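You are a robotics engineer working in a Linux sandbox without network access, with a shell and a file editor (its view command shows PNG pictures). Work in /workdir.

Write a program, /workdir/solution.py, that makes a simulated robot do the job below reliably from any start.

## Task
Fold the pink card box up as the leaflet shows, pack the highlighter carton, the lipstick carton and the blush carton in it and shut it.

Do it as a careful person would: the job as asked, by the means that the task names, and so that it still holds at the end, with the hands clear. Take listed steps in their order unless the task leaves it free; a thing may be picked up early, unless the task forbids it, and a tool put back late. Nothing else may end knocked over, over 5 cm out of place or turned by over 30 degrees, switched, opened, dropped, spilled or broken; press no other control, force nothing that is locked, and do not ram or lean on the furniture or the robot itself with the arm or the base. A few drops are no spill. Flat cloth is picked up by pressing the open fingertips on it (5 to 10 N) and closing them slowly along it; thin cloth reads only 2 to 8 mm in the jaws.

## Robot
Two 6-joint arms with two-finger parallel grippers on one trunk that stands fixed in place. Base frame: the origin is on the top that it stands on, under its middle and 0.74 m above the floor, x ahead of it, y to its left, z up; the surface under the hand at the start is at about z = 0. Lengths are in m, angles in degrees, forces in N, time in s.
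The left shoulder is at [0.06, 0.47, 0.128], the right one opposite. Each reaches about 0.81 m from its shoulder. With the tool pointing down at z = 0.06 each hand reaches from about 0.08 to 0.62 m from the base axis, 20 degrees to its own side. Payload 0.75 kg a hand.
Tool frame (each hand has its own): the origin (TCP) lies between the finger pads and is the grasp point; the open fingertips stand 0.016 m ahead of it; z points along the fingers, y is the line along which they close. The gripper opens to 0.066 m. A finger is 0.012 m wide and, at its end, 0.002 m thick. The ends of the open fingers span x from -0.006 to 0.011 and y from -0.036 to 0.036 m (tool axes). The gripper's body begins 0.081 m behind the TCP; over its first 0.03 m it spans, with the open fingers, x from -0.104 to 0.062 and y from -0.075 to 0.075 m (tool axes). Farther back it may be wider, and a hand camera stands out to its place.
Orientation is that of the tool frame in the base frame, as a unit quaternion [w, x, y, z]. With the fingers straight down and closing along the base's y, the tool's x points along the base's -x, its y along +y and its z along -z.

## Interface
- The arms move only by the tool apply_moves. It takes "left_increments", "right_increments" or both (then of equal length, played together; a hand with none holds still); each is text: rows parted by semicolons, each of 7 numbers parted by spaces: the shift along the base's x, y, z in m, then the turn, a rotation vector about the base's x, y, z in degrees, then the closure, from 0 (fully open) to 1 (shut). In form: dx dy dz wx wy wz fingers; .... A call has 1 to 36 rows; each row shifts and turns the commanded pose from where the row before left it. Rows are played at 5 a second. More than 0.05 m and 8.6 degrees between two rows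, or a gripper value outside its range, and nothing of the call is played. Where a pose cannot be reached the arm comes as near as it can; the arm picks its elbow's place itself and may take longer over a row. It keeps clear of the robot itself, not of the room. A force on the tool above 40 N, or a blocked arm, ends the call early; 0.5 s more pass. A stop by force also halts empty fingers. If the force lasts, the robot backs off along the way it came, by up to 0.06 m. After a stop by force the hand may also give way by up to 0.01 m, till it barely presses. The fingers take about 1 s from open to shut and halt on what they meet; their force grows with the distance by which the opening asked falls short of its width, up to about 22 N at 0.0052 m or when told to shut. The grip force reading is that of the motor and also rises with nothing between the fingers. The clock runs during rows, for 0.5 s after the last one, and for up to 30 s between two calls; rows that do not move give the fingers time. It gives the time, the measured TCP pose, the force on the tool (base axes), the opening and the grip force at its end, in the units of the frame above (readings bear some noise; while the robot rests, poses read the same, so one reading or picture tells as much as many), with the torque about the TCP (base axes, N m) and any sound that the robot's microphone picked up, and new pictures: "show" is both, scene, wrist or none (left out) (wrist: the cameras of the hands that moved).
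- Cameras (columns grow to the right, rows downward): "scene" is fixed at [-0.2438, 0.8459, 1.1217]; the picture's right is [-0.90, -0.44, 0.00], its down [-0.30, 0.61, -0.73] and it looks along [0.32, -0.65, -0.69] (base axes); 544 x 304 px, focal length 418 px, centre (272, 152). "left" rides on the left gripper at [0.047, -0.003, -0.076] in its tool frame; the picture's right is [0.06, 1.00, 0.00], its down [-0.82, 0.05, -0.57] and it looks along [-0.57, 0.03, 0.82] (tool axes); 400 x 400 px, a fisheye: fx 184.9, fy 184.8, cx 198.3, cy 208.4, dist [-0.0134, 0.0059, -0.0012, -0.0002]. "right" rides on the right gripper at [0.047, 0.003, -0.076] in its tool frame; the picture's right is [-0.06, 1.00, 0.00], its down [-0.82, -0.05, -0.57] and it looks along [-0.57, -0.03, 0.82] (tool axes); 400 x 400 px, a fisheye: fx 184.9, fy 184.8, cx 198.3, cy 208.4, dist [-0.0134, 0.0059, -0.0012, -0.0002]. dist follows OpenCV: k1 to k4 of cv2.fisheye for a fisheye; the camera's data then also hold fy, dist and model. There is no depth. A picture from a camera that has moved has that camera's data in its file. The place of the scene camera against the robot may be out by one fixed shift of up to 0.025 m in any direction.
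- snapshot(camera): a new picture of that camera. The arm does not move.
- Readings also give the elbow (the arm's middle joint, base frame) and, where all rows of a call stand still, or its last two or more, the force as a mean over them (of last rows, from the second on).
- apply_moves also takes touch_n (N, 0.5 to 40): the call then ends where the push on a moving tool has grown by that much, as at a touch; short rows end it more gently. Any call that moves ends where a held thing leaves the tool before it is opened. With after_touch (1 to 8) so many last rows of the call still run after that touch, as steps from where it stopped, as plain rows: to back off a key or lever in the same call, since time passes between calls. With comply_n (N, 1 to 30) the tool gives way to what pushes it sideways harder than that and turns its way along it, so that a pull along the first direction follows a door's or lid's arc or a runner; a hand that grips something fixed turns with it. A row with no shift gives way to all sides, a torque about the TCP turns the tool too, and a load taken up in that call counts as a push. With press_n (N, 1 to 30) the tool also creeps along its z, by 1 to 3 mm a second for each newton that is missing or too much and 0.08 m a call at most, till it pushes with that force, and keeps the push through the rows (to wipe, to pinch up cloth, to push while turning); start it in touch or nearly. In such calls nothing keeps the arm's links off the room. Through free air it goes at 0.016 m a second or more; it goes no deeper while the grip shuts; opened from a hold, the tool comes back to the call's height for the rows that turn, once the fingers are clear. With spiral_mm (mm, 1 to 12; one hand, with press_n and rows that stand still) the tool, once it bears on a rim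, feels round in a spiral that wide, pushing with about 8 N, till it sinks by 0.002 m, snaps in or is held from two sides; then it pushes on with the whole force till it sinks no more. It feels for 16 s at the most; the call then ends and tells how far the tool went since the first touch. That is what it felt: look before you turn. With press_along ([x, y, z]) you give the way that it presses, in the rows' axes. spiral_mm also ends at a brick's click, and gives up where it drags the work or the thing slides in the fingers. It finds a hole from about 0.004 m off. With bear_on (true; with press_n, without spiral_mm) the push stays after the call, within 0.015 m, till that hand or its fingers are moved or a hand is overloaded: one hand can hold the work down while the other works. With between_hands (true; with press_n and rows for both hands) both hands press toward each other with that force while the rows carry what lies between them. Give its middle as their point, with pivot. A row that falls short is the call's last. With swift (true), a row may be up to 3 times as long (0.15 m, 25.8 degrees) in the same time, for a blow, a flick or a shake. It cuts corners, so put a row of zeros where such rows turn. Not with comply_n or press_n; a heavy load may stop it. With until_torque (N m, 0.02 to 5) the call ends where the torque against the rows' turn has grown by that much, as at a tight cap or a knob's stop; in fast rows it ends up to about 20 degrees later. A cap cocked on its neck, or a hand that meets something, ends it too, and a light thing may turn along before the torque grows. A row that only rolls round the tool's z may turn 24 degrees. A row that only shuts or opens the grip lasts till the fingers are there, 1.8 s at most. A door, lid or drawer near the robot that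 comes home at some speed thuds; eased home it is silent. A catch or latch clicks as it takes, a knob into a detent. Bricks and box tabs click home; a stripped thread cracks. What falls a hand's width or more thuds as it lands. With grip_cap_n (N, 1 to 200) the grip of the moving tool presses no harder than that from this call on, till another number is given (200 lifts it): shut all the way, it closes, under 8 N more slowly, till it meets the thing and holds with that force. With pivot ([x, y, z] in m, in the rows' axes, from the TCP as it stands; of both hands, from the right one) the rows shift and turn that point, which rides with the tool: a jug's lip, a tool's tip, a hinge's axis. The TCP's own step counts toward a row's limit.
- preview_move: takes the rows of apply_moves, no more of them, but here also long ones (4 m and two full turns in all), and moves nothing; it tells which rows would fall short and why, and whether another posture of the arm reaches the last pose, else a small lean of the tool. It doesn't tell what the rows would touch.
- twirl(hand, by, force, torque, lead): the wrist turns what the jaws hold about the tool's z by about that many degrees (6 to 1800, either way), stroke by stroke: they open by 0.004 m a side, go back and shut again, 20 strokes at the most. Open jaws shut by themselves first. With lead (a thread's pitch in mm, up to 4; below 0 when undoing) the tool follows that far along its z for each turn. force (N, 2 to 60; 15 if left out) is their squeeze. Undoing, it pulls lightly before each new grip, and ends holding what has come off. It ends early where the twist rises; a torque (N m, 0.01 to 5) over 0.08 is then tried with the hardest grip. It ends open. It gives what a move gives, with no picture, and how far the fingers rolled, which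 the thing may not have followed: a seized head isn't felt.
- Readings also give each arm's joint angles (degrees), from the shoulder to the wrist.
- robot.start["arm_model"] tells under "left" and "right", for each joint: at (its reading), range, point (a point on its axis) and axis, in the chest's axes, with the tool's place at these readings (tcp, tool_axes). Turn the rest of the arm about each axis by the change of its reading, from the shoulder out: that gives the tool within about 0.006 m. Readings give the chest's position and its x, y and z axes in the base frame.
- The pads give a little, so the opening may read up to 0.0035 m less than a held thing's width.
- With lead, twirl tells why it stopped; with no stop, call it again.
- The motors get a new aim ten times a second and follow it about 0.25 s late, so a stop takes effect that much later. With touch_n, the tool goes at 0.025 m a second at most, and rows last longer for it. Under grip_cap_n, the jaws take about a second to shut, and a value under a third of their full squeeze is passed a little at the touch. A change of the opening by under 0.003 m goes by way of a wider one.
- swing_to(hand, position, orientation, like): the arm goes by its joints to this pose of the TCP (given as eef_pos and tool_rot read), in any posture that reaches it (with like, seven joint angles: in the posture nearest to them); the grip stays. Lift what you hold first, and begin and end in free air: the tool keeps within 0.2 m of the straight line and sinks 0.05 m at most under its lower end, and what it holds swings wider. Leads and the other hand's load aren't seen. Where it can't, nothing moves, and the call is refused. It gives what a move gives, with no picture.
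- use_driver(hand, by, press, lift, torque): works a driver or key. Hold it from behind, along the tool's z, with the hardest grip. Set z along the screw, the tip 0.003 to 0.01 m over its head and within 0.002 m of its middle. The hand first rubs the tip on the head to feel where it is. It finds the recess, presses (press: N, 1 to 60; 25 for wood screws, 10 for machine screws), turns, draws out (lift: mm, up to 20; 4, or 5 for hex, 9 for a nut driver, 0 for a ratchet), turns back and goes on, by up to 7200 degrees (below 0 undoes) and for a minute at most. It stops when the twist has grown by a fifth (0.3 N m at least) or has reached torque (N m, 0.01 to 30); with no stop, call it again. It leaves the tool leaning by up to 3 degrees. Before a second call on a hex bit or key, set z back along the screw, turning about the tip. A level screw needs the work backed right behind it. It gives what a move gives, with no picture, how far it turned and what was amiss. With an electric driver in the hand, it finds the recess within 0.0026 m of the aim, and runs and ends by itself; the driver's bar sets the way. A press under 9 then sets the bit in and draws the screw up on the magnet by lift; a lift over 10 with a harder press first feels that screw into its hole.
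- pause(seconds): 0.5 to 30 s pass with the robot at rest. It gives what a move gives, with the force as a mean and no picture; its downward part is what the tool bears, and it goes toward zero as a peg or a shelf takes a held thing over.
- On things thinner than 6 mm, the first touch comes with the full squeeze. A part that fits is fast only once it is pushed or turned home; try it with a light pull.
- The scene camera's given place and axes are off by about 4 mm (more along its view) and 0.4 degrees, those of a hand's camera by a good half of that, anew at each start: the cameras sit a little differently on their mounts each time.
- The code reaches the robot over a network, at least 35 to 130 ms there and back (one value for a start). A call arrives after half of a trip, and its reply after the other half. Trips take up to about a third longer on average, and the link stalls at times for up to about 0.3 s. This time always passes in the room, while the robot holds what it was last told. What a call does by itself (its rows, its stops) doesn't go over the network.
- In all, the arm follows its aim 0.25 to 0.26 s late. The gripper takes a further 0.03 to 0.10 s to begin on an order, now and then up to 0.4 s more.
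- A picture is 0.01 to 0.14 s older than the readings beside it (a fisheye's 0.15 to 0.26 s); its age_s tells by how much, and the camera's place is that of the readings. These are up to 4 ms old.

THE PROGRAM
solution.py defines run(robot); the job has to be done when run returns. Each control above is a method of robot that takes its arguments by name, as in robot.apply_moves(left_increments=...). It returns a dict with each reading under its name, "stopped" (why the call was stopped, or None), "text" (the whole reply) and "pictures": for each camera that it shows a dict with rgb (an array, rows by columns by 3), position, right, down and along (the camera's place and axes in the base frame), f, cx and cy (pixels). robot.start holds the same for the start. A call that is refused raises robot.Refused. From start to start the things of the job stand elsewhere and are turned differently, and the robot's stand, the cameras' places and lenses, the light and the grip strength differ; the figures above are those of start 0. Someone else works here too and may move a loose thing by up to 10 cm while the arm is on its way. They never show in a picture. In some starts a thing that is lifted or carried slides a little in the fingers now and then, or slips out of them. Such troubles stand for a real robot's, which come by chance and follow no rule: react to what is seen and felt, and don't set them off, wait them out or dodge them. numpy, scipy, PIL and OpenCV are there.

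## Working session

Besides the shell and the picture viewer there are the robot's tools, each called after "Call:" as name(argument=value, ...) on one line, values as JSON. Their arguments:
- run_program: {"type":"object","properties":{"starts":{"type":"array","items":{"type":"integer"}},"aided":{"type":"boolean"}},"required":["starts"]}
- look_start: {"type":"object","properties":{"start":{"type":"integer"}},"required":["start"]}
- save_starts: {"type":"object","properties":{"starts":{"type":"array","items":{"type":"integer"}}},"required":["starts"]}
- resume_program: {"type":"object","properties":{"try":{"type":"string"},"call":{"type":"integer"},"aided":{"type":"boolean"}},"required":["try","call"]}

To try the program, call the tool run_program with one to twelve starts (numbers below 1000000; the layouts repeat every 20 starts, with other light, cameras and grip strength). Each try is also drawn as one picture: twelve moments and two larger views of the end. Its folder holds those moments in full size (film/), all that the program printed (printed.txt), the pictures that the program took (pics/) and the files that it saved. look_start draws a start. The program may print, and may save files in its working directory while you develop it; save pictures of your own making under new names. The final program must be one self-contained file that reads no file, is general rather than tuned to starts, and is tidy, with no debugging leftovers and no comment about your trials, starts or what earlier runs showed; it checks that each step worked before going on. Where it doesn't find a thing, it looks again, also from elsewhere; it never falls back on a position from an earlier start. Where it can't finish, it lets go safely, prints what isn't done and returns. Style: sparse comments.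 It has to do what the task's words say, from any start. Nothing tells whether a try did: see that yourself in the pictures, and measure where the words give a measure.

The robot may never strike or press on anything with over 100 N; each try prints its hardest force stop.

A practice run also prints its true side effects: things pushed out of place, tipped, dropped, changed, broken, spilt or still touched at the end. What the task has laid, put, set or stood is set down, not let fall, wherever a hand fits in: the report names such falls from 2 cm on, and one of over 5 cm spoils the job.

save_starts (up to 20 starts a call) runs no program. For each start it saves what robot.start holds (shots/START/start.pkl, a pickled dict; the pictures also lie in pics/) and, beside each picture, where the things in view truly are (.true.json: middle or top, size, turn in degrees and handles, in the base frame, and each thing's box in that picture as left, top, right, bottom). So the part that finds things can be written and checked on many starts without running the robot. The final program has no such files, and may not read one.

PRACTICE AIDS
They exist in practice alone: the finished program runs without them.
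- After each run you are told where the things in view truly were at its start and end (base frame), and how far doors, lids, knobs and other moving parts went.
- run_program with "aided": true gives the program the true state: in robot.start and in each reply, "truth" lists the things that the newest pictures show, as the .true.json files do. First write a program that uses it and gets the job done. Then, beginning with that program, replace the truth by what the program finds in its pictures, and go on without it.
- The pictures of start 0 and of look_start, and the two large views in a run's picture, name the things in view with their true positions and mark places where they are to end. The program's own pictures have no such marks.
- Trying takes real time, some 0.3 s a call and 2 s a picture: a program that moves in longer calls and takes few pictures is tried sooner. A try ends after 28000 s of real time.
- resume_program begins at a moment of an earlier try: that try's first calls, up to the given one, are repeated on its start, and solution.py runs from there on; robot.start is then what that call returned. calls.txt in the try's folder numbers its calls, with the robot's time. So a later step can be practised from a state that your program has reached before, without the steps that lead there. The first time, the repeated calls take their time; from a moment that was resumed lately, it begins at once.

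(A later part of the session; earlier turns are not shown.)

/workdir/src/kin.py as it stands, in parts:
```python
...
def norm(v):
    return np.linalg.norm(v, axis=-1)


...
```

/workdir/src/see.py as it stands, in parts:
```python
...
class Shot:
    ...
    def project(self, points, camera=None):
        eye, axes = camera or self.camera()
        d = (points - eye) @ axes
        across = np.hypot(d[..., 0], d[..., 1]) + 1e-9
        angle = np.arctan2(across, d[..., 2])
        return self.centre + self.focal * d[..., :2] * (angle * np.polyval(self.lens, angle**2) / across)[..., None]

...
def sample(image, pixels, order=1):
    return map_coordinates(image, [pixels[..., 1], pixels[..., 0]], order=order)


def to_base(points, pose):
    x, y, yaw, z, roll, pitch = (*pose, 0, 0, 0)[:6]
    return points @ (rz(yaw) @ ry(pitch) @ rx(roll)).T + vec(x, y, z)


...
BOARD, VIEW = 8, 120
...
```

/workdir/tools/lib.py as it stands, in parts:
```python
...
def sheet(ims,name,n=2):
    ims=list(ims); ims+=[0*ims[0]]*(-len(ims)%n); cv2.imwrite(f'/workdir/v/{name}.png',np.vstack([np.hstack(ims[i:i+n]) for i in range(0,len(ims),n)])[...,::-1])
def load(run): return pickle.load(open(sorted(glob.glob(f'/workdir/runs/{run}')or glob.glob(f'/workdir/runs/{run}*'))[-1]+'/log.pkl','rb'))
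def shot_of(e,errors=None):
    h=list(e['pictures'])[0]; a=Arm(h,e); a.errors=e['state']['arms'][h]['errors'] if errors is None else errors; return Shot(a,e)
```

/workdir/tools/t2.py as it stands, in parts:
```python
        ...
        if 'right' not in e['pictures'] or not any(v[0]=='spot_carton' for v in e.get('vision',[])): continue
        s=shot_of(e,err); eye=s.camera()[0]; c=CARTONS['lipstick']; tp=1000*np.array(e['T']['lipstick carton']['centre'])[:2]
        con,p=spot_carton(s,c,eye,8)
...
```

```bash
cd /workdir; cat src/see.py; cat src/box.py
```

```text
# ---------------------------------------------------------------- pictures


class Shot:
    """One picture of a hand's camera, with the posture that it was taken in."""

    def __init__(self, arm, reply):
        picture = reply["pictures"][arm.hand]
        p, R = read_pose(reply, arm.hand)
        self.arm, self.q = arm, arm.q
        self.seat = R.T @ (1000 * np.array(picture["position"]) - p)
        self.axes = R.T @ np.column_stack([picture[k] for k in ("right", "down", "along")])
        self.focal, self.centre = vec(picture["f"], picture["fy"]), vec(picture["cx"], picture["cy"]) + 0.5
        self.lens = [*picture["dist"][::-1], 1]
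        self.rgb = gaussian_filter(np.asarray(picture["rgb"], float), (0.7, 0.7, 0)) + 4
        r, g, b = self.rgb.transpose(2, 0, 1)
        light = self.rgb.max(2)
        self.level = np.percentile(light, 85)
        self.lit = light > 0.33 * self.level
        self.tint, self.pink = np.log(r * b / g**2), (r + b - 2 * g) / self.level

    def camera(self, errors=None):
        errors = self.arm.errors if errors is None else errors
        p, R = true_pose(self.arm.hand, self.q, errors)
        return p + R @ (self.seat + errors[11:14]), R @ rot(errors[14:]) @ self.axes

    def project(self, points, camera=None):
        eye, axes = camera or self.camera()
        d = (points - eye) @ axes
        across = np.hypot(d[..., 0], d[..., 1]) + 1e-9
        angle = np.arctan2(across, d[..., 2])
        return self.centre + self.focal * d[..., :2] * (angle * np.polyval(self.lens, angle**2) / across)[..., None]

    def on_plane(self, pixels, z):
        eye, axes = self.camera()
        d = (pixels - self.centre) / self.focal
        angle = norm(d) / np.polyval(self.lens, norm(d) ** 2)
        rays = np.column_stack([unit(d) * np.sin(angle)[:, None], np.cos(angle)]) @ axes.T
        return eye + rays * ((z - eye[2]) / np.minimum(rays[:, 2], -0.05))[:, None]

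    @cached_property
    def card(self):
        """+1 where pink card shows, -1 where something else does, 0 where it is too dark to tell."""
        plain = np.percentile(self.tint[self.lit], 15)
        return np.where(self.tint > plain + 0.27, 1.0, -1.0) * self.lit


def sample(image, pixels, order=1):
    return map_coordinates(image, [pixels[..., 1], pixels[..., 0]], order=order)


def to_base(points, pose):
    x, y, yaw, z, roll, pitch = (*pose, 0, 0, 0)[:6]
    return points @ (rz(yaw) @ ry(pitch) @ rx(roll)).T + vec(x, y, z)


def rim(outline, spacing=5):
    corners = np.array(outline, float)
    corners = corners if cv2.contourArea(np.float32(corners), True) > 0 else corners[::-1]
    sides = [np.linspace(a, b, math.ceil(norm(b - a) / spacing), False) for a, b in zip(corners, np.roll(corners, -1, 0))]
    return np.insert(np.vstack(sides), 2, CARD / 2, 1)


RIMS = {name: rim(panel.outline) for name, panel in PANELS.items()}


def faces(eye, pose, angles):
    """The rim of each panel's face that is turned toward the eye, in the base frame."""
    rims = []
    for name, (R, p) in frames(angles).items():
        points = RIMS[name] @ R.T + p
        a, b = to_base(np.array([points[0], points[0] + R[:, 2]]), pose)
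        rims.append(to_base(points + np.tanh((eye - a) @ (b - a) / 10) * CARD / 2 * R[:, 2], pose))
    return rims


def silhouette(shot, pose, angles, zoom=1):
    camera = shot.camera()
    mask = np.zeros(zoom * np.array(shot.lit.shape), np.uint8)
    for points in faces(camera[0], pose, angles):
        cv2.fillPoly(mask, [np.int32(16 * zoom * np.clip(shot.project(points, camera), -400, 800))], 1, shift=4)
    return mask


def agreement(shot, pose, angles):
    return shot.card[silhouette(shot, pose, angles, 2)[::2, ::2] > 0].sum()


def edge_points(eye, pose, angles, part=0.5):
    return np.vstack([r + part * (np.roll(r, -1, 0) - r) for r in faces(eye, pose, angles)])


def match_edges(shot, pose, angles, reach):
    """For the model's outline: which points have a card edge nearby, where it is, its normal, and the share found."""
    camera = shot.camera()
    at, ahead = (shot.project(edge_points(camera[0], pose, angles, part), camera) for part in (0.5, 0.6))
    normal = unit(ahead - at)[:, ::-1] * (1, -1)
    mask = silhouette(shot, pose, angles, 2)
    cover = [sum(sample(mask, 2 * (at + side * d * normal), 0) for d in (1, 3, 5)) for side in (1, -1)]
    normal[cover[0] > 0] *= -1
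    steps = np.arange(-reach - 3, reach + 3.1, 0.5)
    lines = at[:, None] + steps[:, None] * normal[:, None]
    card = sample(shot.card, lines, 0)
    fall = -gaussian_filter1d(sample(shot.pink, lines), 1.5, order=1, mode="nearest")
    before, here, after = fall[:, 5:-7], fall[:, 6:-6], fall[:, 7:-5]
    edge = (here >= before) & (here > after) & (here > 0.012) & (card[:, :-12] > 0) & (card[:, 12:] < 0)
    best = np.arange(len(at)), np.where(edge, here / (1 + abs(steps[6:-6]) / reach), 0).argmax(1)
    offset = steps[6:-6][best[1]] + 0.25 * (before - after)[best] / ((before - 2 * here + after)[best] - 1e-9)
    outer = (np.minimum(*cover) == 0) & (np.maximum(*cover) == 3)
    visible = outer & (card[:, len(steps) // 2 - 6 : len(steps) // 2 + 7 : 6] != 0).all(1)
    found = outer & edge.any(1)
    return found, (at + offset[:, None] * normal)[found], normal[found], (found & visible).sum() / max(visible.sum(), 40)


def refine(shot, pose, angles, free=(), reaches=(8, 4, 2.5)):
    """Fits the pose and the free hinges to the card's edges; also gives the share of the outline that was found."""
    n = len(pose)
    x = vec(*pose, *(angles.get(name, 0) for name in free))
    leeway = vec(*(20, 20, 8, 20, 5, 5)[:n], *[4] * len(free))
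    camera = shot.camera()

    def split(x):
        return x[:n], {**angles, **dict(zip(free, x[n:]))}

    for reach in reaches:
        found, seen, normal, _ = match_edges(shot, *split(x), reach)

        def misfit(y):
            pixels = shot.project(edge_points(camera[0], *split(y))[found], camera)
            return np.r_[((pixels - seen) * normal).sum(1), (y - x) / leeway]

        x = least_squares(misfit, x, loss="cauchy", f_scale=reach / 5, x_scale=leeway, max_nfev=6).x
    return *split(x), match_edges(shot, *split(x), 2)[3]


def spread(angles):
    points = []
    for name, (R, p) in frames(angles).items():
        middle = RIMS[name].mean(0)
        points.append((middle + 0.85 * (RIMS[name][::7] - middle)) @ R.T + p)
    return np.vstack(points)


def search(shot, around, angles, shift, turn):
    """The best few poses on a grid, by how much of the model falls on card."""
    points, card = spread(angles), gaussian_filter(shot.card, 2.5)
    grid = np.mgrid[-shift : shift + 1 : 8, -shift : shift + 1 : 8, :1].reshape(3, -1).T
    ranked = []
    for yaw in around[2] + np.arange(-turn, turn + 1, 4):
        scores = sample(card, shot.project(to_base(points, (*around[:2], yaw)) + grid[:, None]), 0).mean(1)
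        ranked.append((scores.max(), *(around[:2] + grid[scores.argmax(), :2]), wrap(yaw)))
    peaks = [r for i, r in enumerate(ranked) if r == max(ranked[max(0, i - 2) : i + 3])]
    return [vec(*r[1:]) for r in sorted(peaks, reverse=True)[:4]]


def find_blank(shot, around=None):
    """Pose of the flat blank as an uncalibrated camera sees it, and the share of its outline that was found."""
    if around is None:
        rows, columns = np.nonzero(cv2.erode(np.uint8(shot.card > 0), np.ones((21, 21))))
        if not len(rows):
            return None, 0
        middle = np.median(shot.on_plane(np.column_stack([columns, rows]), 0), 0)
        guesses = search(shot, middle, {}, 120, 180)
    else:
        guesses = search(shot, around, {}, 56, 12)[:1]
    fits = [refine(shot, (*guess, 0, 0, 0), {}, reaches=(14, 10, 6, 4, 2.5))[::2] for guess in guesses]
    return max(fits, key=lambda fit: fit[1])


def find_box(shot, pose, angles, expected):
    """Pose and hinge angles of the partly folded box, given how it last stood and which folds were tried since."""

    def settle(pose, angles):
        for _ in range(2):
            pose = refine(shot, pose, angles, reaches=(10, 5))[0]
            for name in expected:
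                start = angles.get(name, 0)
                swing = np.arange(-69 if name.endswith("ear") else 0, 110, 3) + start % 3
                best = max(swing, key=lambda a: agreement(shot, pose, {**angles, name: a}) - 0.25 * abs(a - start))
                angles = {**angles, name: best}
        pose, fitted, share = refine(shot, pose, angles, [name for name, a in angles.items() if a], (5, 3, 2.5))
        return pose, {**angles, **{name: fitted[name] for name in expected if not name.endswith("ear")}}, share

    def guesses():
        yield from ((pose, state) for state in states)
        yield from ((guess, state) for state in states for guess in search(shot, pose, state, 128, 108))

    states, fits = [{**angles, **expected}, angles][: 1 + bool(expected)], []
    for guess in guesses():
        fits.append(settle(*guess))
        if fits[-1][2] > 0.88:
            break
    return max(fits, key=lambda fit: fit[2])


def bare_share(shot, pose, angles):
    """How much of the box's expected outline shows something else."""
    inside = silhouette(shot, pose, angles)
    return cv2.erode(inside * (shot.card < 0), np.ones((7, 7))).sum() / max((inside * shot.lit).sum(), 1)


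def calibrate(arms, sightings):
    """Fits each arm's joint offsets, mount and camera seat, and the blank's pose, to pictures of the flat blank."""
    matches = []
    for shot, pose in sightings:
        found, seen, normal, _ = match_edges(shot, pose, {}, 2)
        matches.append((shot, edge_points(1e3 * Z, (0, 0, 0), {})[found], seen, normal))
    leeway = 3 * np.tile((1, 0.5, 0.5, 3, 2, 3, 3, 3, 1.5, 0.4, 0.4, 3, 3, 3, 0.25, 0.25, 0.25), 2)

    def misses(x):
        errors, bloom = dict(zip(HANDS, x[5:].reshape(2, -1))), dict(zip(HANDS, x[3:5]))
        return [
            ((shot.project(to_base(points, x[:3]), shot.camera(errors[shot.arm.hand])) - seen) * normal).sum(1)
            + bloom[shot.arm.hand]
            for shot, points, seen, normal in matches
        ]

    x = np.r_[sightings[-1][1][:3], 0, 0, 0 * leeway]
    for loss, scale in (("soft_l1", 5), ("cauchy", 0.5)):
        x = least_squares(lambda x: np.concatenate([*misses(x), x[5:] / leeway]), x, loss=loss, f_scale=scale).x
    for hand, errors in zip(HANDS, x[5:].reshape(2, -1)):
        arms[hand].errors = errors
    return x[:3], [np.median(abs(miss)) for miss in misses(x)]


# ---------------------------------------------------------------- cartons

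Carton = namedtuple("Carton", "length width height period shade place")
CARTONS = {
    "lipstick": Carton(80, 24, 22, 180, lambda rgb: -np.log(rgb[..., 2]), -3),
    "highlighter": Carton(56, 56, 18, 90, lambda rgb: np.log(rgb.min(2)), 46),
    "blush": Carton(50, 50, 18, 90, lambda rgb: np.log(rgb[..., 2] / rgb[..., 1]), -49),
}
BOARD, VIEW = 8, 120


def top_view(shot, carton, pose, floor, pitch):
    """The carton's own shade over the plane of its top, with the print closed over, and where that plane is in clear view."""
    grid = to_base(pitch * np.mgrid[-VIEW : VIEW + 1, -VIEW : VIEW + 1, :1][..., 0].T, (*pose, floor + carton.height))
    pixels = shot.project(grid)
    blot = cv2.getStructuringElement(cv2.MORPH_ELLIPSE, (int(14 / pitch) | 1,) * 2)
    view = cv2.morphologyEx(np.float32(sample(carton.shade(shot.rgb), pixels)), cv2.MORPH_CLOSE, blot)
    on_table = (abs(grid - (210, -100, 0)) < (270, 350, 99)).all(-1) & (norm(grid) > 100) & (norm(grid - (50, -470, 0)) > 110)
    return view, np.float32(on_table & (pixels[..., 1] < 155) & (norm(pixels - shot.centre) < 180))


def best_rectangle(shot, carton, around, floor, pitch, turns):
    """Contrast and pose of the rectangle of the carton's size that shows a step all along its four sides."""
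    images = top_view(shot, carton, around, floor, pitch)
    a, b = round(carton.length / pitch / 2), round(carton.width / pitch / 2)
    ranked = []
    for yaw in turns:
        turn = cv2.getRotationMatrix2D((VIEW, VIEW), float(yaw), 1)
        view, clear = (cv2.warpAffine(image, turn, image.shape, borderMode=cv2.BORDER_REPLICATE) for image in images)
        steps = []
        for across, along, axes in ((a, b, (1, 0)), (b, a, (0, 1))):
            strip = uniform_filter1d(view, along - 2, axes[1])
            for i, j in ((1, 1), (1, -1), (-1, 1), (-1, -1)):
                inner, outer = (np.roll(strip, (i * (across + d), j * (along // 2 - 1)), axes) for d in (-3, 3))
                steps.append(np.maximum(np.tanh(1.5 * (inner - outer)), 0.005))
        _, contrast, _, (u, v) = cv2.minMaxLoc(gaussian_filter(np.prod(steps, 0) ** 0.125, 0.7) * clear)
        pose = vec(*around[:2], around[2] + yaw)
        ranked.append((contrast, *to_base(pitch * vec(u - VIEW, v - VIEW, 0), pose)[:2], pose[2]))
    contrast, *pose = max(ranked)
    return contrast, vec(*pose)


def spot_carton(shot, carton, around, floor):
    return best_rectangle(shot, carton, (*around[:2], 0), floor, 2, range(0, carton.period, 5))


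def measure_carton(shot, carton, pose, floor):
    return best_rectangle(shot, carton, pose, floor, 0.5, range(-15, 16))

# ---------------------------------------------------------------- the box
# Box frame: x runs from the middle of the base toward the lid, y to the left.

CARD = 2.5
Panel = namedtuple("Panel", "parent hinge out outline")


def mirrored(*half):
    return [*half, *((x, -y) for x, y in reversed(half))]


def blank():
    tab = ((-174.8, 31), (-176.6, 35), (-176.6, 65), (-174.8, 69))
    panels = {
        "base": Panel(None, (0, 0), 0, mirrored((-65.5, 91), (65.5, 91))),
        "front wall": Panel("base", (-65.5, 0), 180, mirrored((-117.8, 91), (-65.5, 91))),
        "wall top": Panel("front wall", (-117.8, 0), 180, mirrored((-124.1, 88.5), (-117.8, 91))),
        "inner wall": Panel("wall top", (-124.1, 0), 180, mirrored(*tab, (-174.8, 86), (-124.1, 88.5))),
        "back wall": Panel("base", (65.5, 0), 0, mirrored((65.5, 91), (118.3, 91))),
        "lid": Panel("back wall", (118.3, 0), 0, mirrored((118.3, 87.2), (240.7, 87.2))),
        "flap": Panel("lid", (240.7, 0), 0, mirrored((240.7, 83), (285.8, 71))),
    }
    wing = ((123.7, 87.2), (127.2, 97.9), (134.6, 108.2), (150, 120), (173.4, 132.4), (218.4, 132.4), (235.7, 87.2))
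    ear = ((62.8, 93.6), (62.8, 142.2), (102.2, 142.2), (122.3, 132.1), (122.3, 93.6))
    for hand, s in SIGN.items():
        side = [(-62.8, 91 * s), (-62.8, 144 * s), (62.8, 144 * s), (62.8, 91 * s)]
        panels[hand + " side"] = Panel("base", (0, 91 * s), 90 * s, side)
        panels[hand + " wing"] = Panel("lid", (0, 87.2 * s), 90 * s, [(x, y * s) for x, y in wing])
        for end, e in (("back", 1), ("front", -1)):
            panels[f"{hand} {end} ear"] = Panel(hand + " side", (62.8 * e, 0), 90 - 90 * e, [(x * e, y * s) for x, y in ear])
    return panels


PANELS = blank()


def heading(a):
    return vec(cos(a), sin(a), 0)


def frames(angles):
    """Turn and shift that carry each panel from the flat blank to its folded place."""
    placed = {}
    for name, panel in PANELS.items():
        R0, p0 = placed.get(panel.parent, (np.eye(3), np.zeros(3)))
        R, hinge = R0 @ rot(angles.get(name, 0) * heading(panel.out - 90)), vec(*panel.hinge, CARD / 2)
        placed[name] = R, p0 + (R0 - R) @ hinge
    return placed



def on_panel(name, point, angles):
    R, p = frames(angles)[name]
    return R @ vec(*point) + p
```

```bash
cd /workdir; cat src/kin.py; cat src/dev.py; cat mk; cat ps; cat pr; ls tools runs | head -120
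```

```text
import math
import re
from collections import namedtuple
from contextlib import suppress
from functools import cached_property, partial

import cv2
import numpy as np
from scipy.ndimage import gaussian_filter, gaussian_filter1d, map_coordinates, uniform_filter1d
from scipy.optimize import least_squares
from scipy.spatial.transform import Rotation

# Lengths are in mm and angles in degrees throughout.
HANDS = ("left", "right")
SIGN = {"left": 1.0, "right": -1.0}
OTHER = {"left": "right", "right": "left"}
X, Y, Z = np.eye(3)


def cos(a):
    return math.cos(math.radians(a))


def sin(a):
    return math.sin(math.radians(a))


def rx(a):
    c, s = cos(a), sin(a)
    return np.array([[1, 0, 0], [0, c, -s], [0, s, c]])


def ry(a):
    c, s = cos(a), sin(a)
    return np.array([[c, 0, s], [0, 1, 0], [-s, 0, c]])


def rz(a):
    c, s = cos(a), sin(a)
    return np.array([[c, -s, 0], [s, c, 0], [0, 0, 1]])


def rot(w):
    return cv2.Rodrigues(np.radians(np.asarray(w, float)))[0]


def rotvec(R):
    return Rotation.from_matrix(R).as_rotvec(degrees=True)


def vec(*v):
    return np.array(v, float)


def norm(v):
    return np.linalg.norm(v, axis=-1)


def unit(v):
    v = np.asarray(v, float)
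    return v / (norm(v)[..., None] + 1e-12)


def bearing(v):
    return math.degrees(math.atan2(v[1], v[0]))


def wrap(a, period=360, near=0):
    return near + (a - near + period / 2) % period - period / 2


# ---------------------------------------------------------------- arms

LINK = np.array([[0, 0, 1.0], [0, 1, 0], [-1, 0, 0]])
UPPER, FORE, HAND = vec(59.55, 0, 300), 300.0, 199.7
LIMITS = np.array([[-175, 175], [-104, 70], [13, 178], [-175, 175], [-105, 126], [-175, 175.0]])
SLACK = vec(0.18, 0.58, 0.48, 0.18, 0.18, 0.2)
SAG = vec(0, 0.4, 0.35, 0, 0.05, 0)
STROKE = 66.0


def shoulder(hand):
    return vec(60, 470 * SIGN[hand], 128)


def fk(hand, q):
    s = -SIGN[hand]
    upper = rz(s * q[0]) @ ry(q[1])
    fore = upper @ ry(q[2] - 90)
    tool = fore @ rx(s * q[3]) @ ry(q[4]) @ rx(s * q[5])
    return shoulder(hand) + upper @ UPPER + fore[:, 0] * FORE + tool[:, 0] * HAND, tool @ LINK


def true_pose(hand, q, errors):
    """The tool's pose, given the joints' offsets and the shift and tilt of the arm's mount."""
    p, R = fk(hand, q + errors[:6])
    tilt = rot((*errors[9:11], 0))
    return shoulder(hand) + errors[6:9] + tilt @ (p - shoulder(hand)), tilt @ R


def ik(hand, p, R, near=None):
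    s = -SIGN[hand]
    w = p - HAND * R[:, 2] - shoulder(hand)
    a = norm(UPPER)
    d = np.clip(norm(w), 50, a + FORE - 0.01)
    turn = math.degrees(math.atan2(w[1], w[0]))
    rise = math.degrees(math.atan2(w[2], math.hypot(w[0], w[1])) + math.acos((a * a + d * d - FORE**2) / (2 * a * d)))
    fore = rise - 180 + math.degrees(math.acos((a * a + FORE**2 - d * d) / (2 * a * FORE)))
    lean = math.degrees(math.atan2(UPPER[2], UPPER[0])) - rise
    M = (rz(turn) @ ry(-fore)).T @ R @ LINK.T
    first, last = math.atan2(M[1, 0], -M[2, 0]), math.atan2(M[0, 1], M[0, 2])
    bend = math.acos(min(1.0, M[0, 0]))
    q = vec(s * turn, lean, 90 - fore - lean, s * math.degrees(first), math.degrees(bend), s * math.degrees(last))
    if near is not None and abs(wrap(q[3] - near[3])) > 90:
        q[3:] = wrap(q[3] + 180), -q[4], wrap(q[5] + 180)
    return q


def in_reach(q):
    return bool(np.all(q > LIMITS[:, 0]) and np.all(q < LIMITS[:, 1]))


def read_pose(reply, hand):
    w, x, y, z = reply[hand + "_tool_rot"]
    return 1000 * np.array(reply[hand + "_eef_pos"]), Rotation.from_quat([x, y, z, w]).as_matrix()



import pickle,copy,sys,traceback,time as _time
np.set_printoptions(precision=1, suppress=True, linewidth=200)
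class D: log=[]; n=0; T={}; job=None; step=0; t0=_time.time(); pts={}; fix=0
def tname(t): return t['name'].replace('pink card box ','').replace('lid flap','flap').replace('lid wing','wing')
def short(n): return ''.join(w[0] for w in n.split())
def truth(r):
    o=[]
    for t in r.get('truth',[]):
        t=dict(t); nm=tname(t); old=D.T.get(nm); D.T[nm]=t
        if nm=='pink card box' or 'carton' in nm and 'goal' not in nm or 'board' in nm:
            if not old or norm(np.array(old['said'][0])-t['centre'])>0.0015 or old['said'][1]!=(t['yaw'],t.get('tilt',0)):
                o.insert(0,'%s(%s %d/%d)'%(nm[:4],' '.join('%d'%round(v*1000) for v in t['centre']),wrap(t['yaw']+90),t.get('tilt',0))); t['said']=(t['centre'],(t['yaw'],t.get('tilt',0)))
            else: t['said']=old['said']
        elif 'now' in t:
            t['said']=old['said'] if old else 0
            if abs(t['now']-t['said'])>1.5: o.append('%s=%.0f'%(short(nm),t['now'])); t['said']=t['now']
    return ' '.join(o)
def state(s): return copy.deepcopy(dict({k:v for k,v in vars(s).items() if k not in('robot','reply','arms')},arms={h:vars(a) for h,a in s.arms.items()}))
_call,_row=Rig.call,Arm.row
def row(s,q,gap,push,point): D.pts[s.hand]=point; return _row(s,q,gap,push,point)
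Arm.row=row
def call(s,control,**k):
    if D.log: D.log[-1]['next']=D.step
    f=sys._getframe(1)
    while f.f_code.co_name in('play','go','approach'): f=f.f_back
    tag=f.f_code.co_name; before=s.reply; goal={h:a.goal for h,a in s.arms.items()}
    try: return _call(s,control,**k)
    finally:
        r=s.reply; D.n+=r is not before; hs=[h for h in HANDS if h+'_increments' in k]; msg='#%d %s'%(D.n,tag); Rb=rz(-s.box[2])
        for h in hs:
            a=s.arms[h]; t=[p+R@D.pts[h] for p,R in (a.pose(a.q),a.pose(goal[h]))]; b=s.local(t[0])
            msg+=' |%s%s e%s F%s'%(h[0],b if b[2]<8 else b.round().astype(int),Rb@(t[0]-t[1]),(Rb@r.get(h+'_mean force',r[h+'_contact_force'])).round().astype(int))
            if abs(a.opening-a.gap)>(.5 if a.gap<1 else 3): msg+=' o%.1f'%a.opening
        extra=[l[:110] for l in r['text'].split('\n') if not l.startswith(('left_','right_','chest','time','left joints','right joints','taken','stops so'))]
        print(' '.join(msg.split()).replace('[ ','['),extra or '',truth(r))
        D.log.append(dict(r,tag=tag,n=D.n,step=D.step,goal=goal,moved=hs,state=state(s),T={k:{f:t[f] for f in('now','said','centre','yaw','tilt') if f in t} for k,t in D.T.items()}))
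Rig.call=call
_play=Rig.play
def play(s,*a,**k):
    if D.log: D.log[-1]['after']=state(s)
    return _play(s,*a,**k)
Rig.play=play
def spy(name,say):
    f=globals()[name]
    def g(*a,**k):
        r=f(*a,**k); print(' ',name,say(r,*a)); D.log[-1].setdefault('vision',[]).append((name,[x for x in a if not isinstance(x,(Shot,Carton))] if name!='calibrate' else None,copy.deepcopy(r))); return r
    globals()[name]=g
def tbox(): t=D.T.get('pink card box'); return vec(1000*t['centre'][0],1000*t['centre'][1],wrap(t['yaw']+90)) if t else np.nan
def frame_fix(r,arms,s): D.fix=r[0]-tbox(); return ''
def spies():
    spy('find_blank',lambda r,*a:'%s %.2f'%r)
    spy('calibrate',lambda r,arms,s:frame_fix(r,arms,s)+'%s err %s\n   %s\n   %s\n   %s'%(r[0],r[0]-tbox(),*(np.round(v,2).tolist() for v in (r[1],arms['left'].errors,arms['right'].errors))))
    spy('find_box',lambda r,*a:'%s err %s share %.2f '%(r[0],r[0]-tbox()-D.fix,r[2])+' '.join('%s=%.0f(%.0f)'%(short(k),v,D.T.get(k,{}).get('now',np.nan)) for k,v in r[1].items()))
    spy('bare_share',lambda r,*a:'%.4f'%r)
    spy('spot_carton',lambda r,*a:'%.2f %s'%r); spy('measure_carton',lambda r,*a:'%.2f %s'%r)
def numbered(i,name,f):
    def g(): D.step=i; print('== %d %s t=%.0f'%(i,name,D.job.reply['time'])); r=f(); print('== ->',r); return r
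    return name,g
def run(robot):
    spies(); job=D.job=Job(robot)
    try:
        if STATE:
            D.n,D.T=STATE['n'],STATE['T']; st=STATE['state']
            for h,v in st.pop('arms').items(): vars(job.arms[h]).update(v); job.arms[h].read(robot.start)
            vars(job).update(st)
        else: truth(robot.start); job.let_go()
        main(job,[numbered(i,*s) for i,s in enumerate(job.steps())])
    except Exception: print(traceback.format_exc())
    finally: pickle.dump(D.log,open('log.pkl','wb')); print('t=%.0f real %.0f'%(job.reply['time'],_time.time()-D.t0)+'\n'*2500)
def main(job,steps): print("ALL DONE" if all(job.attempt(*s) for s in steps[FIRST:LAST]) else "NOT DONE")
#!/usr/bin/env python3
# ./mk final | ./mk [RUN_startN:CALL] [FIRST-LAST] [exp ...]
import sys,glob,pickle,re,numpy as np
a=sys.argv[1:]; st='None'; first,last=0,None
src=''.join(open(f'src/{f}.py').read() for f in('kin','arm','box','see','rig','job'))
if a==['final']: open('solution.py','w').write(src); sys.exit()
if a and ':' in a[0]:
    run,n=a.pop(0).split(':'); L=pickle.load(open(sorted(glob.glob(f'runs/{run}')or glob.glob(f'runs/{run}*'))[-1]+'/log.pkl','rb')); e=[e for e in L if e['n']==int(n)][-1]
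    np.set_printoptions(precision=9); first=e.get('next',e['step']); st=repr(dict(n=e['n'],T=e['T'],state=e.get('after',e['state']))).replace('array(','np.array(')
if a and re.fullmatch(r'\d*-\d*',a[0]): f,l=a.pop(0).split('-'); first=int(f) if f else first; last=int(l)+1 if l else None
open('solution.py','w').write(src+''.join(open(f).read() for f in ['src/dev.py']+[f'exp/{x}.py' for x in a])+f'\nFIRST,LAST={first},{last}\nSTATE={st}\n'); print('steps',first,last)
#!/bin/bash
# summary of a run: steps, vision, troubles
for r in "$@"; do d=$(ls -d runs/${r} | tail -1); echo "## $d"; grep -v -e '^=====' -e '^$' -e 'find_blank' -e '^   \[' $d/printed.txt | grep -e '^[^#]' -e "\['" -e '\["' | grep -v -e '== -> True' | python3 -c "
import sys,re
for l in sys.stdin:
    l=l.rstrip()
    if 'find_box' in l:
        a,b=l.split(' share '); l=a.replace('find_box','box')+' '+b[:4]+' '+' '.join(m[0] for m in re.finditer(r'\w+=(-?\d+)\((-?\d+|nan)\)',b) if m[2]=='nan' or abs(int(m[1])-int(m[2]))>3)
    print(' '.join(l.split())[:${W:-200}])
"; done
#!/bin/bash
d=$(ls -d runs/${1}* | tail -1); echo $d; grep -v -e '^=====' -e '^$' -e '^#[0-9]* _' -e '^box' -e ' feel ' -e 'snap scene *$' $d/printed.txt | sed -z 's/ *\n  ^/ ^/g' | cut -c1-${2:-260}
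runs:
002_start0
003_start0
004_start10
004_start17
004_start2
005_start2
006_start2
007_start2
008_start2
009_start2
010_start2
011_start2
012_start2
013_start2
014_start2
015_start2
016_start2
017_start2
018_start2
019_start2
020_start2
021_start2
022_start2
023_start2
024_start2
025_start2
026_start2
027_start2
028_start2
029_start2
030_start2
031_start2
032_start0
032_start10
032_start17
032_start18
032_start3
032_start8
033_start0
033_start10
033_start18
034_start0
034_start10
034_start18
035_start0
035_start10
035_start17
035_start2
035_start3
035_start8

tools:
ba.py
cal2.py
cal3.py
cal4.py
cal5.py
cal6.py
cal7.py
cam.py
design.py
dry.py
dry_old.py
ed.py
errs.py
errs2.py
fing.py
flatfit.py
kp.py
kp2.py
leaf.py
lib.py
rect.py
shutgeo.py
side.py
stiff.py
t1.py
t2.py
t3.py
tcal.py
tcart.py
terect.py
top.py
trk.py
trk2.py
trk3.py
trk4.py
truthfit.py
```

View /workdir/start0/pics/000_scene.png

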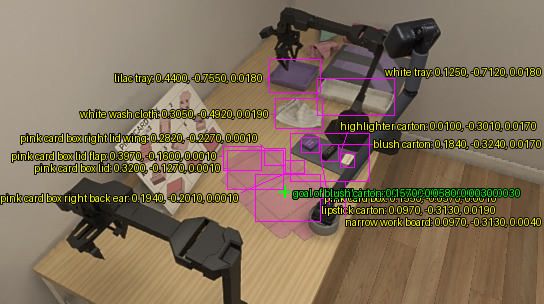

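```bash
cd /workdir; cat tools/lib.py tools/tcart.py tools/ed.py tools/dry.py; ls shots; python3 - <<'E'
import json,glob
for s in range(20):
    f=glob.glob(f'shots/{s}/pics/*scene*.true.json')
    if not f: continue
    T=json.load(open(f[0]))
    T=T if isinstance(T,list) else T.get('things',T)
    print(s,' | '.join('%s %d %d %d'%(t['name'][:5],t['centre'][0]*1000,t['centre'][1]*1000,t['yaw']) for t in T if ('carton' in t['name'] and 'goal' not in t['name']) or 'board' in t['name'] or t['name']=='pink card box'))
E
```

```text
import pickle,glob,time,sys,json
exec(compile(''.join(open(f'/workdir/src/{f}.py').read() for f in('kin','arm','box','see')),'lib','exec'))
np.set_printoptions(precision=2,suppress=True,linewidth=200)
def tangles(T): return {k.replace('lid flap','flap').replace('lid wing','wing'):t['now'] for k,t in T.items() if 'now' in t}
def draw(shot,pose,angles,z=2,edges=True):
    im=cv2.resize(np.uint8(np.clip((shot.rgb-4)*210/shot.level,0,255)),None,fx=z,fy=z,interpolation=cv2.INTER_CUBIC)
    c=shot.camera(); P=lambda u:np.int32(16*(np.clip(u,-400,800)*z+(z-1)/2))
    for p in faces(c[0],pose,angles): cv2.polylines(im,[P(shot.project(p))],True,(0,0,255),1,cv2.LINE_AA,4)
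    if edges:
        for u in match_edges(shot,pose,angles,2)[1]: cv2.circle(im,tuple(map(int,P(u))),20,(0,255,0),-1,cv2.LINE_AA,4)
    return im
def sheet(ims,name,n=2):
    ims=list(ims); ims+=[0*ims[0]]*(-len(ims)%n); cv2.imwrite(f'/workdir/v/{name}.png',np.vstack([np.hstack(ims[i:i+n]) for i in range(0,len(ims),n)])[...,::-1])
def load(run): return pickle.load(open(sorted(glob.glob(f'/workdir/runs/{run}')or glob.glob(f'/workdir/runs/{run}*'))[-1]+'/log.pkl','rb'))
def shot_of(e,errors=None):
    h=list(e['pictures'])[0]; a=Arm(h,e); a.errors=e['state']['arms'][h]['errors'] if errors is None else errors; return Shot(a,e)
from lib import *
import os
def errors_of(run,L):
    e=L[-1]['state']['arms']['right']['errors']
    return e if len(e)==17 else np.r_[e[:6],np.zeros(5),e[6:]]
for run in sys.argv[1:]:
    L=load(run); err=errors_of(run,L); out={n:[] for n in CARTONS}; bad={n:[(0,0)] for n in CARTONS}; k=0
    for e in L:
        if 'right' not in e['pictures'] or not any(v[0]=='spot_carton' and v[1][-1]!=CARD for v in e.get('vision',[])): continue
        s=shot_of(e,err); eye=s.camera()[0]; k+=1
        for n,c in CARTONS.items():
            t=e['T'][n+' carton']; tp=1000*np.array(t['centre'])[:2]; con,p=spot_carton(s,c,eye,8); good=norm(p[:2]-tp)<20
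            if good and norm(tp-eye[:2])<45:
                c2,p2=measure_carton(s,c,p,8); out[n].append('%.2f (%d: %.1f %.1f %.1f; %.2f/%.2f)'%(con,norm(tp-eye[:2]),*(p2[:2]-tp),wrap(p2[2]-t['yaw'],c.period),c2,measure_carton(s,c,p,0)[0]))
            elif good: out[n].append('%.2f'%con)
            elif con>.2: bad[n].append((con,measure_carton(s,c,p,8)[0]))
            elif norm(tp-eye[:2])<45: out[n].append('MISS')
    for n in out: print(run[4:],n[:4],' '.join(out[n]),'| false',len(bad[n])-1,np.max(bad[n],0))
def sub(f,a,b,n=1):
    f=f if '/' in f else f'/workdir/src/{f}.py'; s=open(f).read(); assert a in s,(f,a); open(f,'w').write(s.replace(a,b) if n==0 else s.replace(a,b,n))
def cut(f,a,b,new):
    f=f if '/' in f else f'/workdir/src/{f}.py'; s=open(f).read(); i=s.index(a); j=s.index(b,i) if b else len(s); open(f,'w').write(s[:i]+new+s[j:])
import sys,pickle,json,numpy as np
sys.path.insert(0,'/workdir')
import solution as S
from scipy.spatial.transform import Rotation as Rot
from scipy.spatial import cKDTree
def hexa(c,n=8):
    c=np.array(c,float).reshape(2,2,2,3); N=[int(np.abs(np.diff(c,axis=k)).max()/n)+2 for k in range(3)]
    g=np.stack(np.meshgrid(*[np.linspace(0,1,k) for k in N],indexing='ij'),-1).reshape(-1,3); g=g[((g==0)|(g==1)).any(1)]
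    return sum(c[i,j,k]*(np.abs(1-np.array([i,j,k])-g)).prod(1)[:,None] for i in(0,1) for j in(0,1) for k in(0,1))
def bx(x,y,z): return hexa([(a,b,c) for a in x for b in y for c in z])
def fing(s):
    L=((15.5,(-1,9),(0,2)),(-49,(-24,28),(4.5,24.5)),(-77,(-18,18),(4.5,30)))
    return np.vstack([hexa([(x,s*y,z) for z,xs,ys in L[i:i+2] for x in xs for y in ys],5) for i in(0,1)])
PARTS=dict(rail=bx((-20,20),(-75,75),(-101,-77)),fish=bx((15,62),(-10,10),(-93,-73)),d405=bx((-122,-20),(-22,22),(-142,-95)),wrist=bx((-28,28),(-35,35),(-225,-101)),fa=fing(1),fb=fing(-1))
FORE=bx((0,300),(-30,30),(-22,22)); NAMES=sum([[k]*len(v) for k,v in PARTS.items()],[])+['fore']*len(FORE)
def cloud(h,q,gap):
    p,R=S.fk(h,q); P=np.vstack([v+{'fa':1,'fb':-1}.get(k,0)*gap/2*S.Y for k,v in PARTS.items()])@R.T+p
    U=S.rz(-S.SIGN[h]*q[0])@S.ry(q[1]); return np.vstack([P,FORE@(U@S.ry(q[2]-90)).T+S.shoulder(h)+U@S.UPPER])
BODY=np.array([n not in('fa','fb') for n in NAMES])
def check(C):
    d,i=cKDTree(C['left']).query(C['right'],distance_upper_bound=45); k=d.argmin(); best=(d[k],'l_'+NAMES[min(i[k],len(NAMES)-1)],'r_'+NAMES[k])
    for h in C:
        d=np.hypot(C[h][:,0],C[h][:,1])-np.where(C[h][:,2]<45,45,22); best=min(best,(d.min(),h[0]+'_'+NAMES[d.argmin()],'pole'))
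    return best,min(C[h][BODY,2].min() for h in C)
ROWS={h:[] for h in S.HANDS}; _row=S.Arm.row
def row(s,q,gap,*a): ROWS[s.hand].append((q,gap,s.errors[:6])); return _row(s,q,gap,*a)
S.Arm.row=row
class Fake:
    class Refused(Exception): pass
    def __init__(s,i):
        if ':' in i:
            run,n=i.split(':'); import glob; L=pickle.load(open(sorted(glob.glob(f'/workdir/runs/{run}*'))[-1]+'/log.pkl','rb')); s.start=[e for e in L if e['n']==int(n)][-1]
        else:
            s.start=pickle.load(open(f'/workdir/shots/{i}/start.pkl','rb')); s.start['truth']=json.load(open(f'/workdir/shots/{i}/pics/000_scene.true.json'))['things']
        s.r=dict(s.start); s.r['pictures']={}; s.off={h:np.zeros(6) for h in S.HANDS}
    def apply_moves(s,**k):
        s.r=dict(s.r); rows={h:ROWS[h][:] for h in S.HANDS if ROWS[h]}
        for h in rows:
            ROWS[h].clear()
            for r in k[h+'_increments'].split(';'): v=np.array(r.split(),float); assert S.norm(v[:3])<0.05 and S.norm(v[3:6])<8.6,v
        C={h:cloud(h,S.ik(h,*S.read_pose(s.r,h))+s.off[h],1000*s.r[h+'_opening']) for h in S.HANDS}
        best=(999,); low=999; n=len(list(rows.values())[0])
        for i in range(n):
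            for h in rows: q,g,off=rows[h][i]; C[h]=cloud(h,q+off,g)
            b,l=check(C); best=min(best,b); low=min(low,l)
        t=''
        for h in rows:
            q=np.array([r[0] for r in rows[h]]); p,R=S.fk(h,q[-1]); s.r[h+'_opening']=max(rows[h][-1][1],W[0] if h=='right' else 1.4)/1000; s.r[h+'_contact_force']=-S.D.job.arms[h].push+(0,0,3*(S.D.job.arms[h].tip(q=q[-1])[2]<3.5))
            s.r[h+'_eef_pos']=p/1000; s.r[h+'_tool_rot']=Rot.from_matrix(R).as_quat(scalar_first=True); s.r[h+'_joint angles']=np.insert(q[-1],2,0)
            t+=' '.join('%d'%v for v in q[-1])+'; '
            if q[:,4].min()<18: t+='Q5 %d '%q[:,4].min()
            if len(q)>1 and np.abs(np.diff(q,axis=0)).max()>15: t+='JUMP %d '%np.abs(np.diff(q,axis=0)).max()
        if best[0]<25: t+='NEAR %d %s %s '%best
        if low<40: t+='low %d'%low
        s.r['heard']='click, click'*(k.get('grip_cap_n')==6); s.r['text']=t; s.r['time']+=n/5+.6
        return s.r
    def swing_to(s,hand,position,orientation): s.r=dict(s.r); s.r[hand+'_eef_pos']=position; s.r[hand+'_tool_rot']=orientation; return s.r
    def snapshot(s,camera): return dict(s.r,text='taken')
    def pause(s,seconds): return s.r
W=[1.4]; CART={}
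class Shot:
    def __init__(s,arm,r): s.arm=arm; W[0]=1.4
def setup(i):
    Q=np.load('/workdir/v/truepose.npy')[i]
    for t in json.load(open(f'/workdir/shots/{i}/pics/000_scene.true.json'))['things']+json.load(open(f'/workdir/shots/{i}/pics/000_right.true.json'))['things']:
        if t['name'].endswith('carton'): CART[round(t['size'][0]*1000)]=S.vec(1000*t['centre'][0],1000*t['centre'][1],t['yaw'])
    S.Shot=Shot; S.find_blank=lambda *a:(np.r_[Q,0,0,0],1); S.calibrate=lambda *a:(Q,[0]); S.find_box=lambda s,p,a,u:(p,{**a,**u},1); S.bare_share=lambda *a:0
    def spot(s,c,around,floor):
        if floor==S.CARD: return 1,S.to_base(S.vec(1.6,c.place,0),S.D.job.box)
        W[0]=c.width-1; return 1,CART.get(c.length,S.vec(150,-280,0))
    S.spot_carton=spot; S.measure_carton=lambda s,c,p,f:(1,p)
if __name__=='__main__':
    import os,io,contextlib,re; os.chdir('/tmp'); setup(int(re.sub(r'.*start|:.*','',sys.argv[1]))%20); b=io.StringIO()
    try:
        with contextlib.redirect_stdout(b): S.run(Fake(sys.argv[1]))
    finally:
        for l in b.getvalue().split('\n'):
            if l and (len(sys.argv)>2 or re.search('Q5|JUMP|NEAR|low|Error|NOT DONE|While|reach|not |^t=',l)): print(re.sub(r' e\[.*?\] F\[.*?\]','',l))
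0
1
10
11
12
13
14
15
16
17
18
19
2
3
4
5
6
7
8
9
0 pink  155 -57 -113 | highl 10 -301 -92 | lipst 97 -313 -103 | blush 184 -324 -106 | narro 97 -313 -98
1 pink  165 -74 -75 | highl 281 -303 101 | lipst 193 -311 90 | blush 105 -319 87 | narro 193 -311 95
2 pink  192 -33 -98 | highl 66 -263 -83 | lipst 154 -261 -94 | blush 242 -259 -97 | narro 154 -261 -89
3 pink  169 31 -102 | highl 59 -241 -84 | lipst 147 -242 -95 | blush 235 -242 -98
4 pink  164 -12 -99 | highl 29 -322 -84 | lipst 117 -322 -95 | blush 205 -322 -98 | narro 117 -322 -90
5 pink  189 -44 -112 | highl 47 -306 -84 | lipst 135 -306 -95 | blush 223 -307 -98 | narro 135 -306 -90
6 pink  191 -34 -85 | highl 190 -258 -78 | lipst 278 -248 -89 | blush 365 -239 -92 | narro 278 -248 -84
7 pink  160 -64 -104 | highl 29 -314 -88 | lipst 117 -320 -99 | blush 205 -326 -102 | narro 117 -320 -94
8 pink  155 -92 -103 | highl 54 -334 -80 | lipst 141 -329 -91 | blush 229 -323 -94 | narro 141 -329 -86
9 pink  143 39 -102 | highl 57 -247 -88 | lipst 145 -253 -99 | blush 233 -259 -102 | narro 145 -253 -94
10 pink  186 -53 -65 | highl 291 -328 97 | lipst 203 -330 86 | blush 115 -332 83 | narro 203 -330 91
11 pink  183 -77 -111 | highl 45 -329 -85 | lipst 133 -331 -96 | blush 221 -333 -99 | narro 133 -331 -91
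12 pink  168 -41 -66 | highl 28 -312 -84 | lipst 116 -311 -95 | blush 204 -311 -98 | narro 116 -311 -90
13 pink  190 -24 -108 | highl 206 -323 -86 | lipst 294 -326 -97 | blush 382 -330 -100 | narro 294 -326 -92
14 pink  155 10 -113 | highl 27 -253 -83 | lipst 115 -252 -94 | blush 203 -250 -97 | narro 115 -252 -89
15 pink  145 -47 -79 | highl 169 -297 -81 | lipst 257 -293 -92 | blush 345 -288 -95 | narro 257 -293 -87
16 pink  166 -55 -100 | highl 82 -300 -82 | lipst 170 -296 -93 | blush 257 -292 -96 | narro 170 -296 -88
17 pink  198 -55 -82 | highl 41 -322 -76 | lipst 129 -310 -87 | blush 216 -297 -90 | narro 129 -310 -82
18 pink  186 26 -119 | highl 75 -251 -86 | lipst 163 -253 -97 | blush 251 -256 -100 | narro 163 -253 -92
19 pink  161 -35 -80 | highl 86 -310 -85 | lipst 174 -312 -96 | blush 262 -314 -99 | narro 174 -312 -91
```

```bash
cd /workdir; cat > /tmp/a.py <<'E'
from lib import *
ims=[]
for run in ('035_start0','035_start2','035_start8','035_start10','035_start17'):
    L=load(run)
    for e in L:
        for v in e.get('vision',[]):
            if v[0]=='measure_carton':
                s=shot_of(e); con,p=v[2]; t=1000*np.array(e['T']['lipstick carton']['centre'])
                grid=to_base(0.5*np.mgrid[-VIEW:VIEW+1,-VIEW:VIEW+1,:1][...,0].T,(*p,v[1][-1]+22)); px=s.project(grid)
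                im=np.stack([sample(s.rgb[...,k],px) for k in range(3)],-1); im=np.uint8(np.clip((im/s.level)**0.7*220,0,255)).copy()
                cv2.putText(im,'%s %.2f d%d'%(run[9:],con,norm(p[:2]-t[:2])),(2,14),0,.5,(0,255,0)); ims.append(im)
print(len(ims)); sheet(ims[:24],'a',6)
E
PYTHONPATH=tools python3 /tmp/a.py
```

```text
Traceback (most recent call last):
  File "/tmp/a.py", line 1, in <module>
    from lib import *
  File "/workdir/tools/lib.py", line 2, in <module>
    exec(compile(''.join(open(f'/workdir/src/{f}.py').read() for f in('kin','arm','box','see')),'lib','exec'))
    ~~~~^^^^^^^^^^^^^^^^^^^^^^^^^^^^^^^^^^^^^^^^^^^^^^^^^^^^^^^^^^^^^^^^^^^^^^^^^^^^^^^^^^^^^^^^^^^^^^^^^^^^^^
  File "lib", line 7, in <module>
    c=shot.camera(); P=lambda u:np.int32(16*(np.clip(u,-400,800)*z+(z-1)/2))
    ^^^^^^
ModuleNotFoundError: No module named 'cv2'
```

View /workdir/v/a.png

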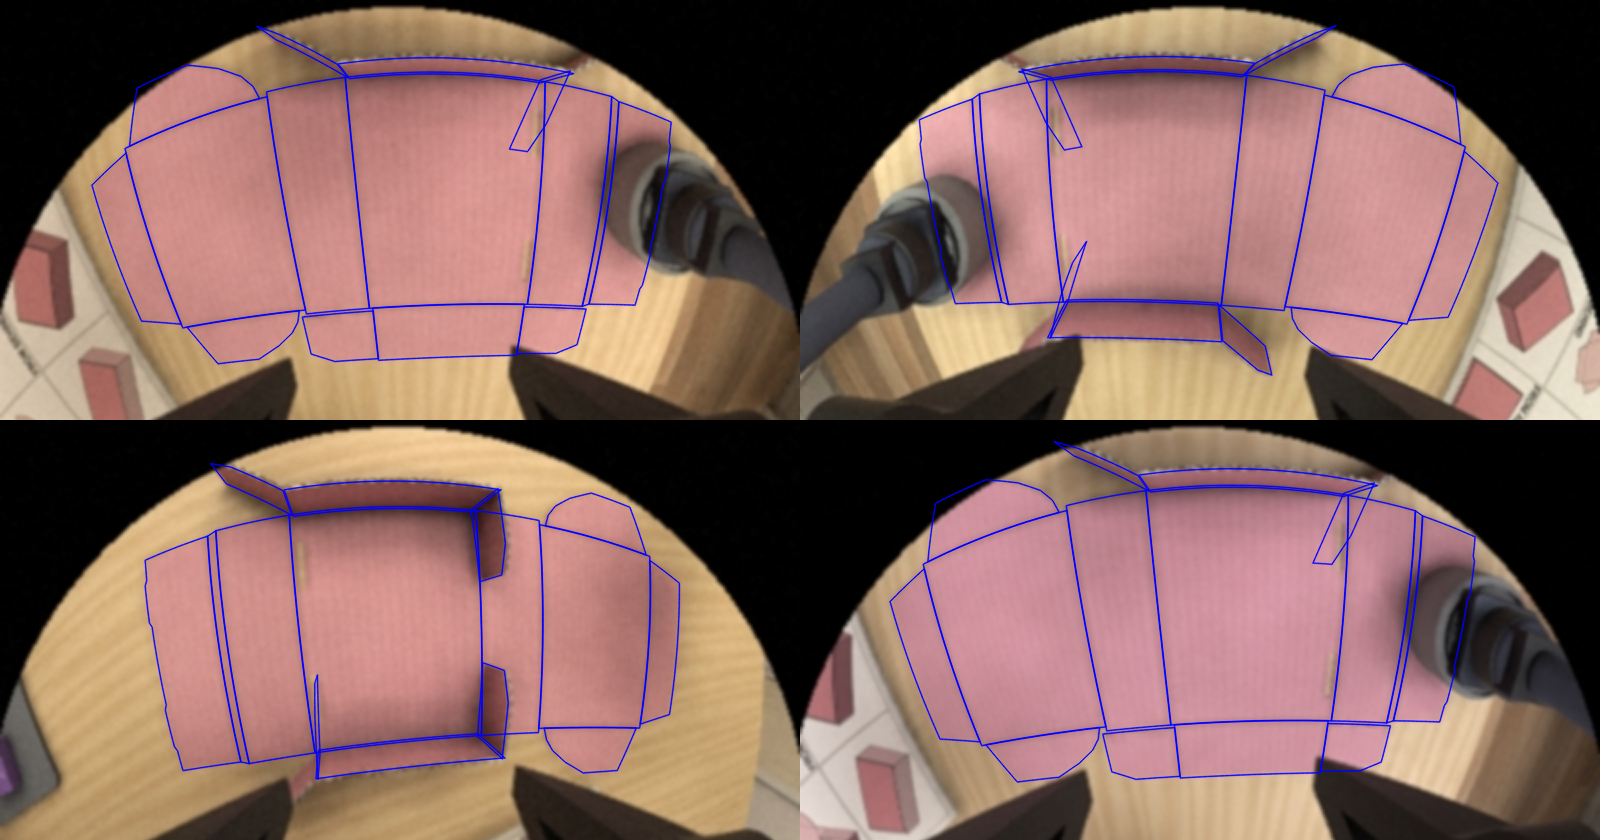

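```bash
cd /workdir; echo $PYTHONPATH; cat > py <<'E'
#!/bin/bash
PYTHONPATH=/workdir/tools:$PYTHONPATH exec python3 "$@"
E
chmod +x py; ./py /tmp/a.py
```

```text
9
```

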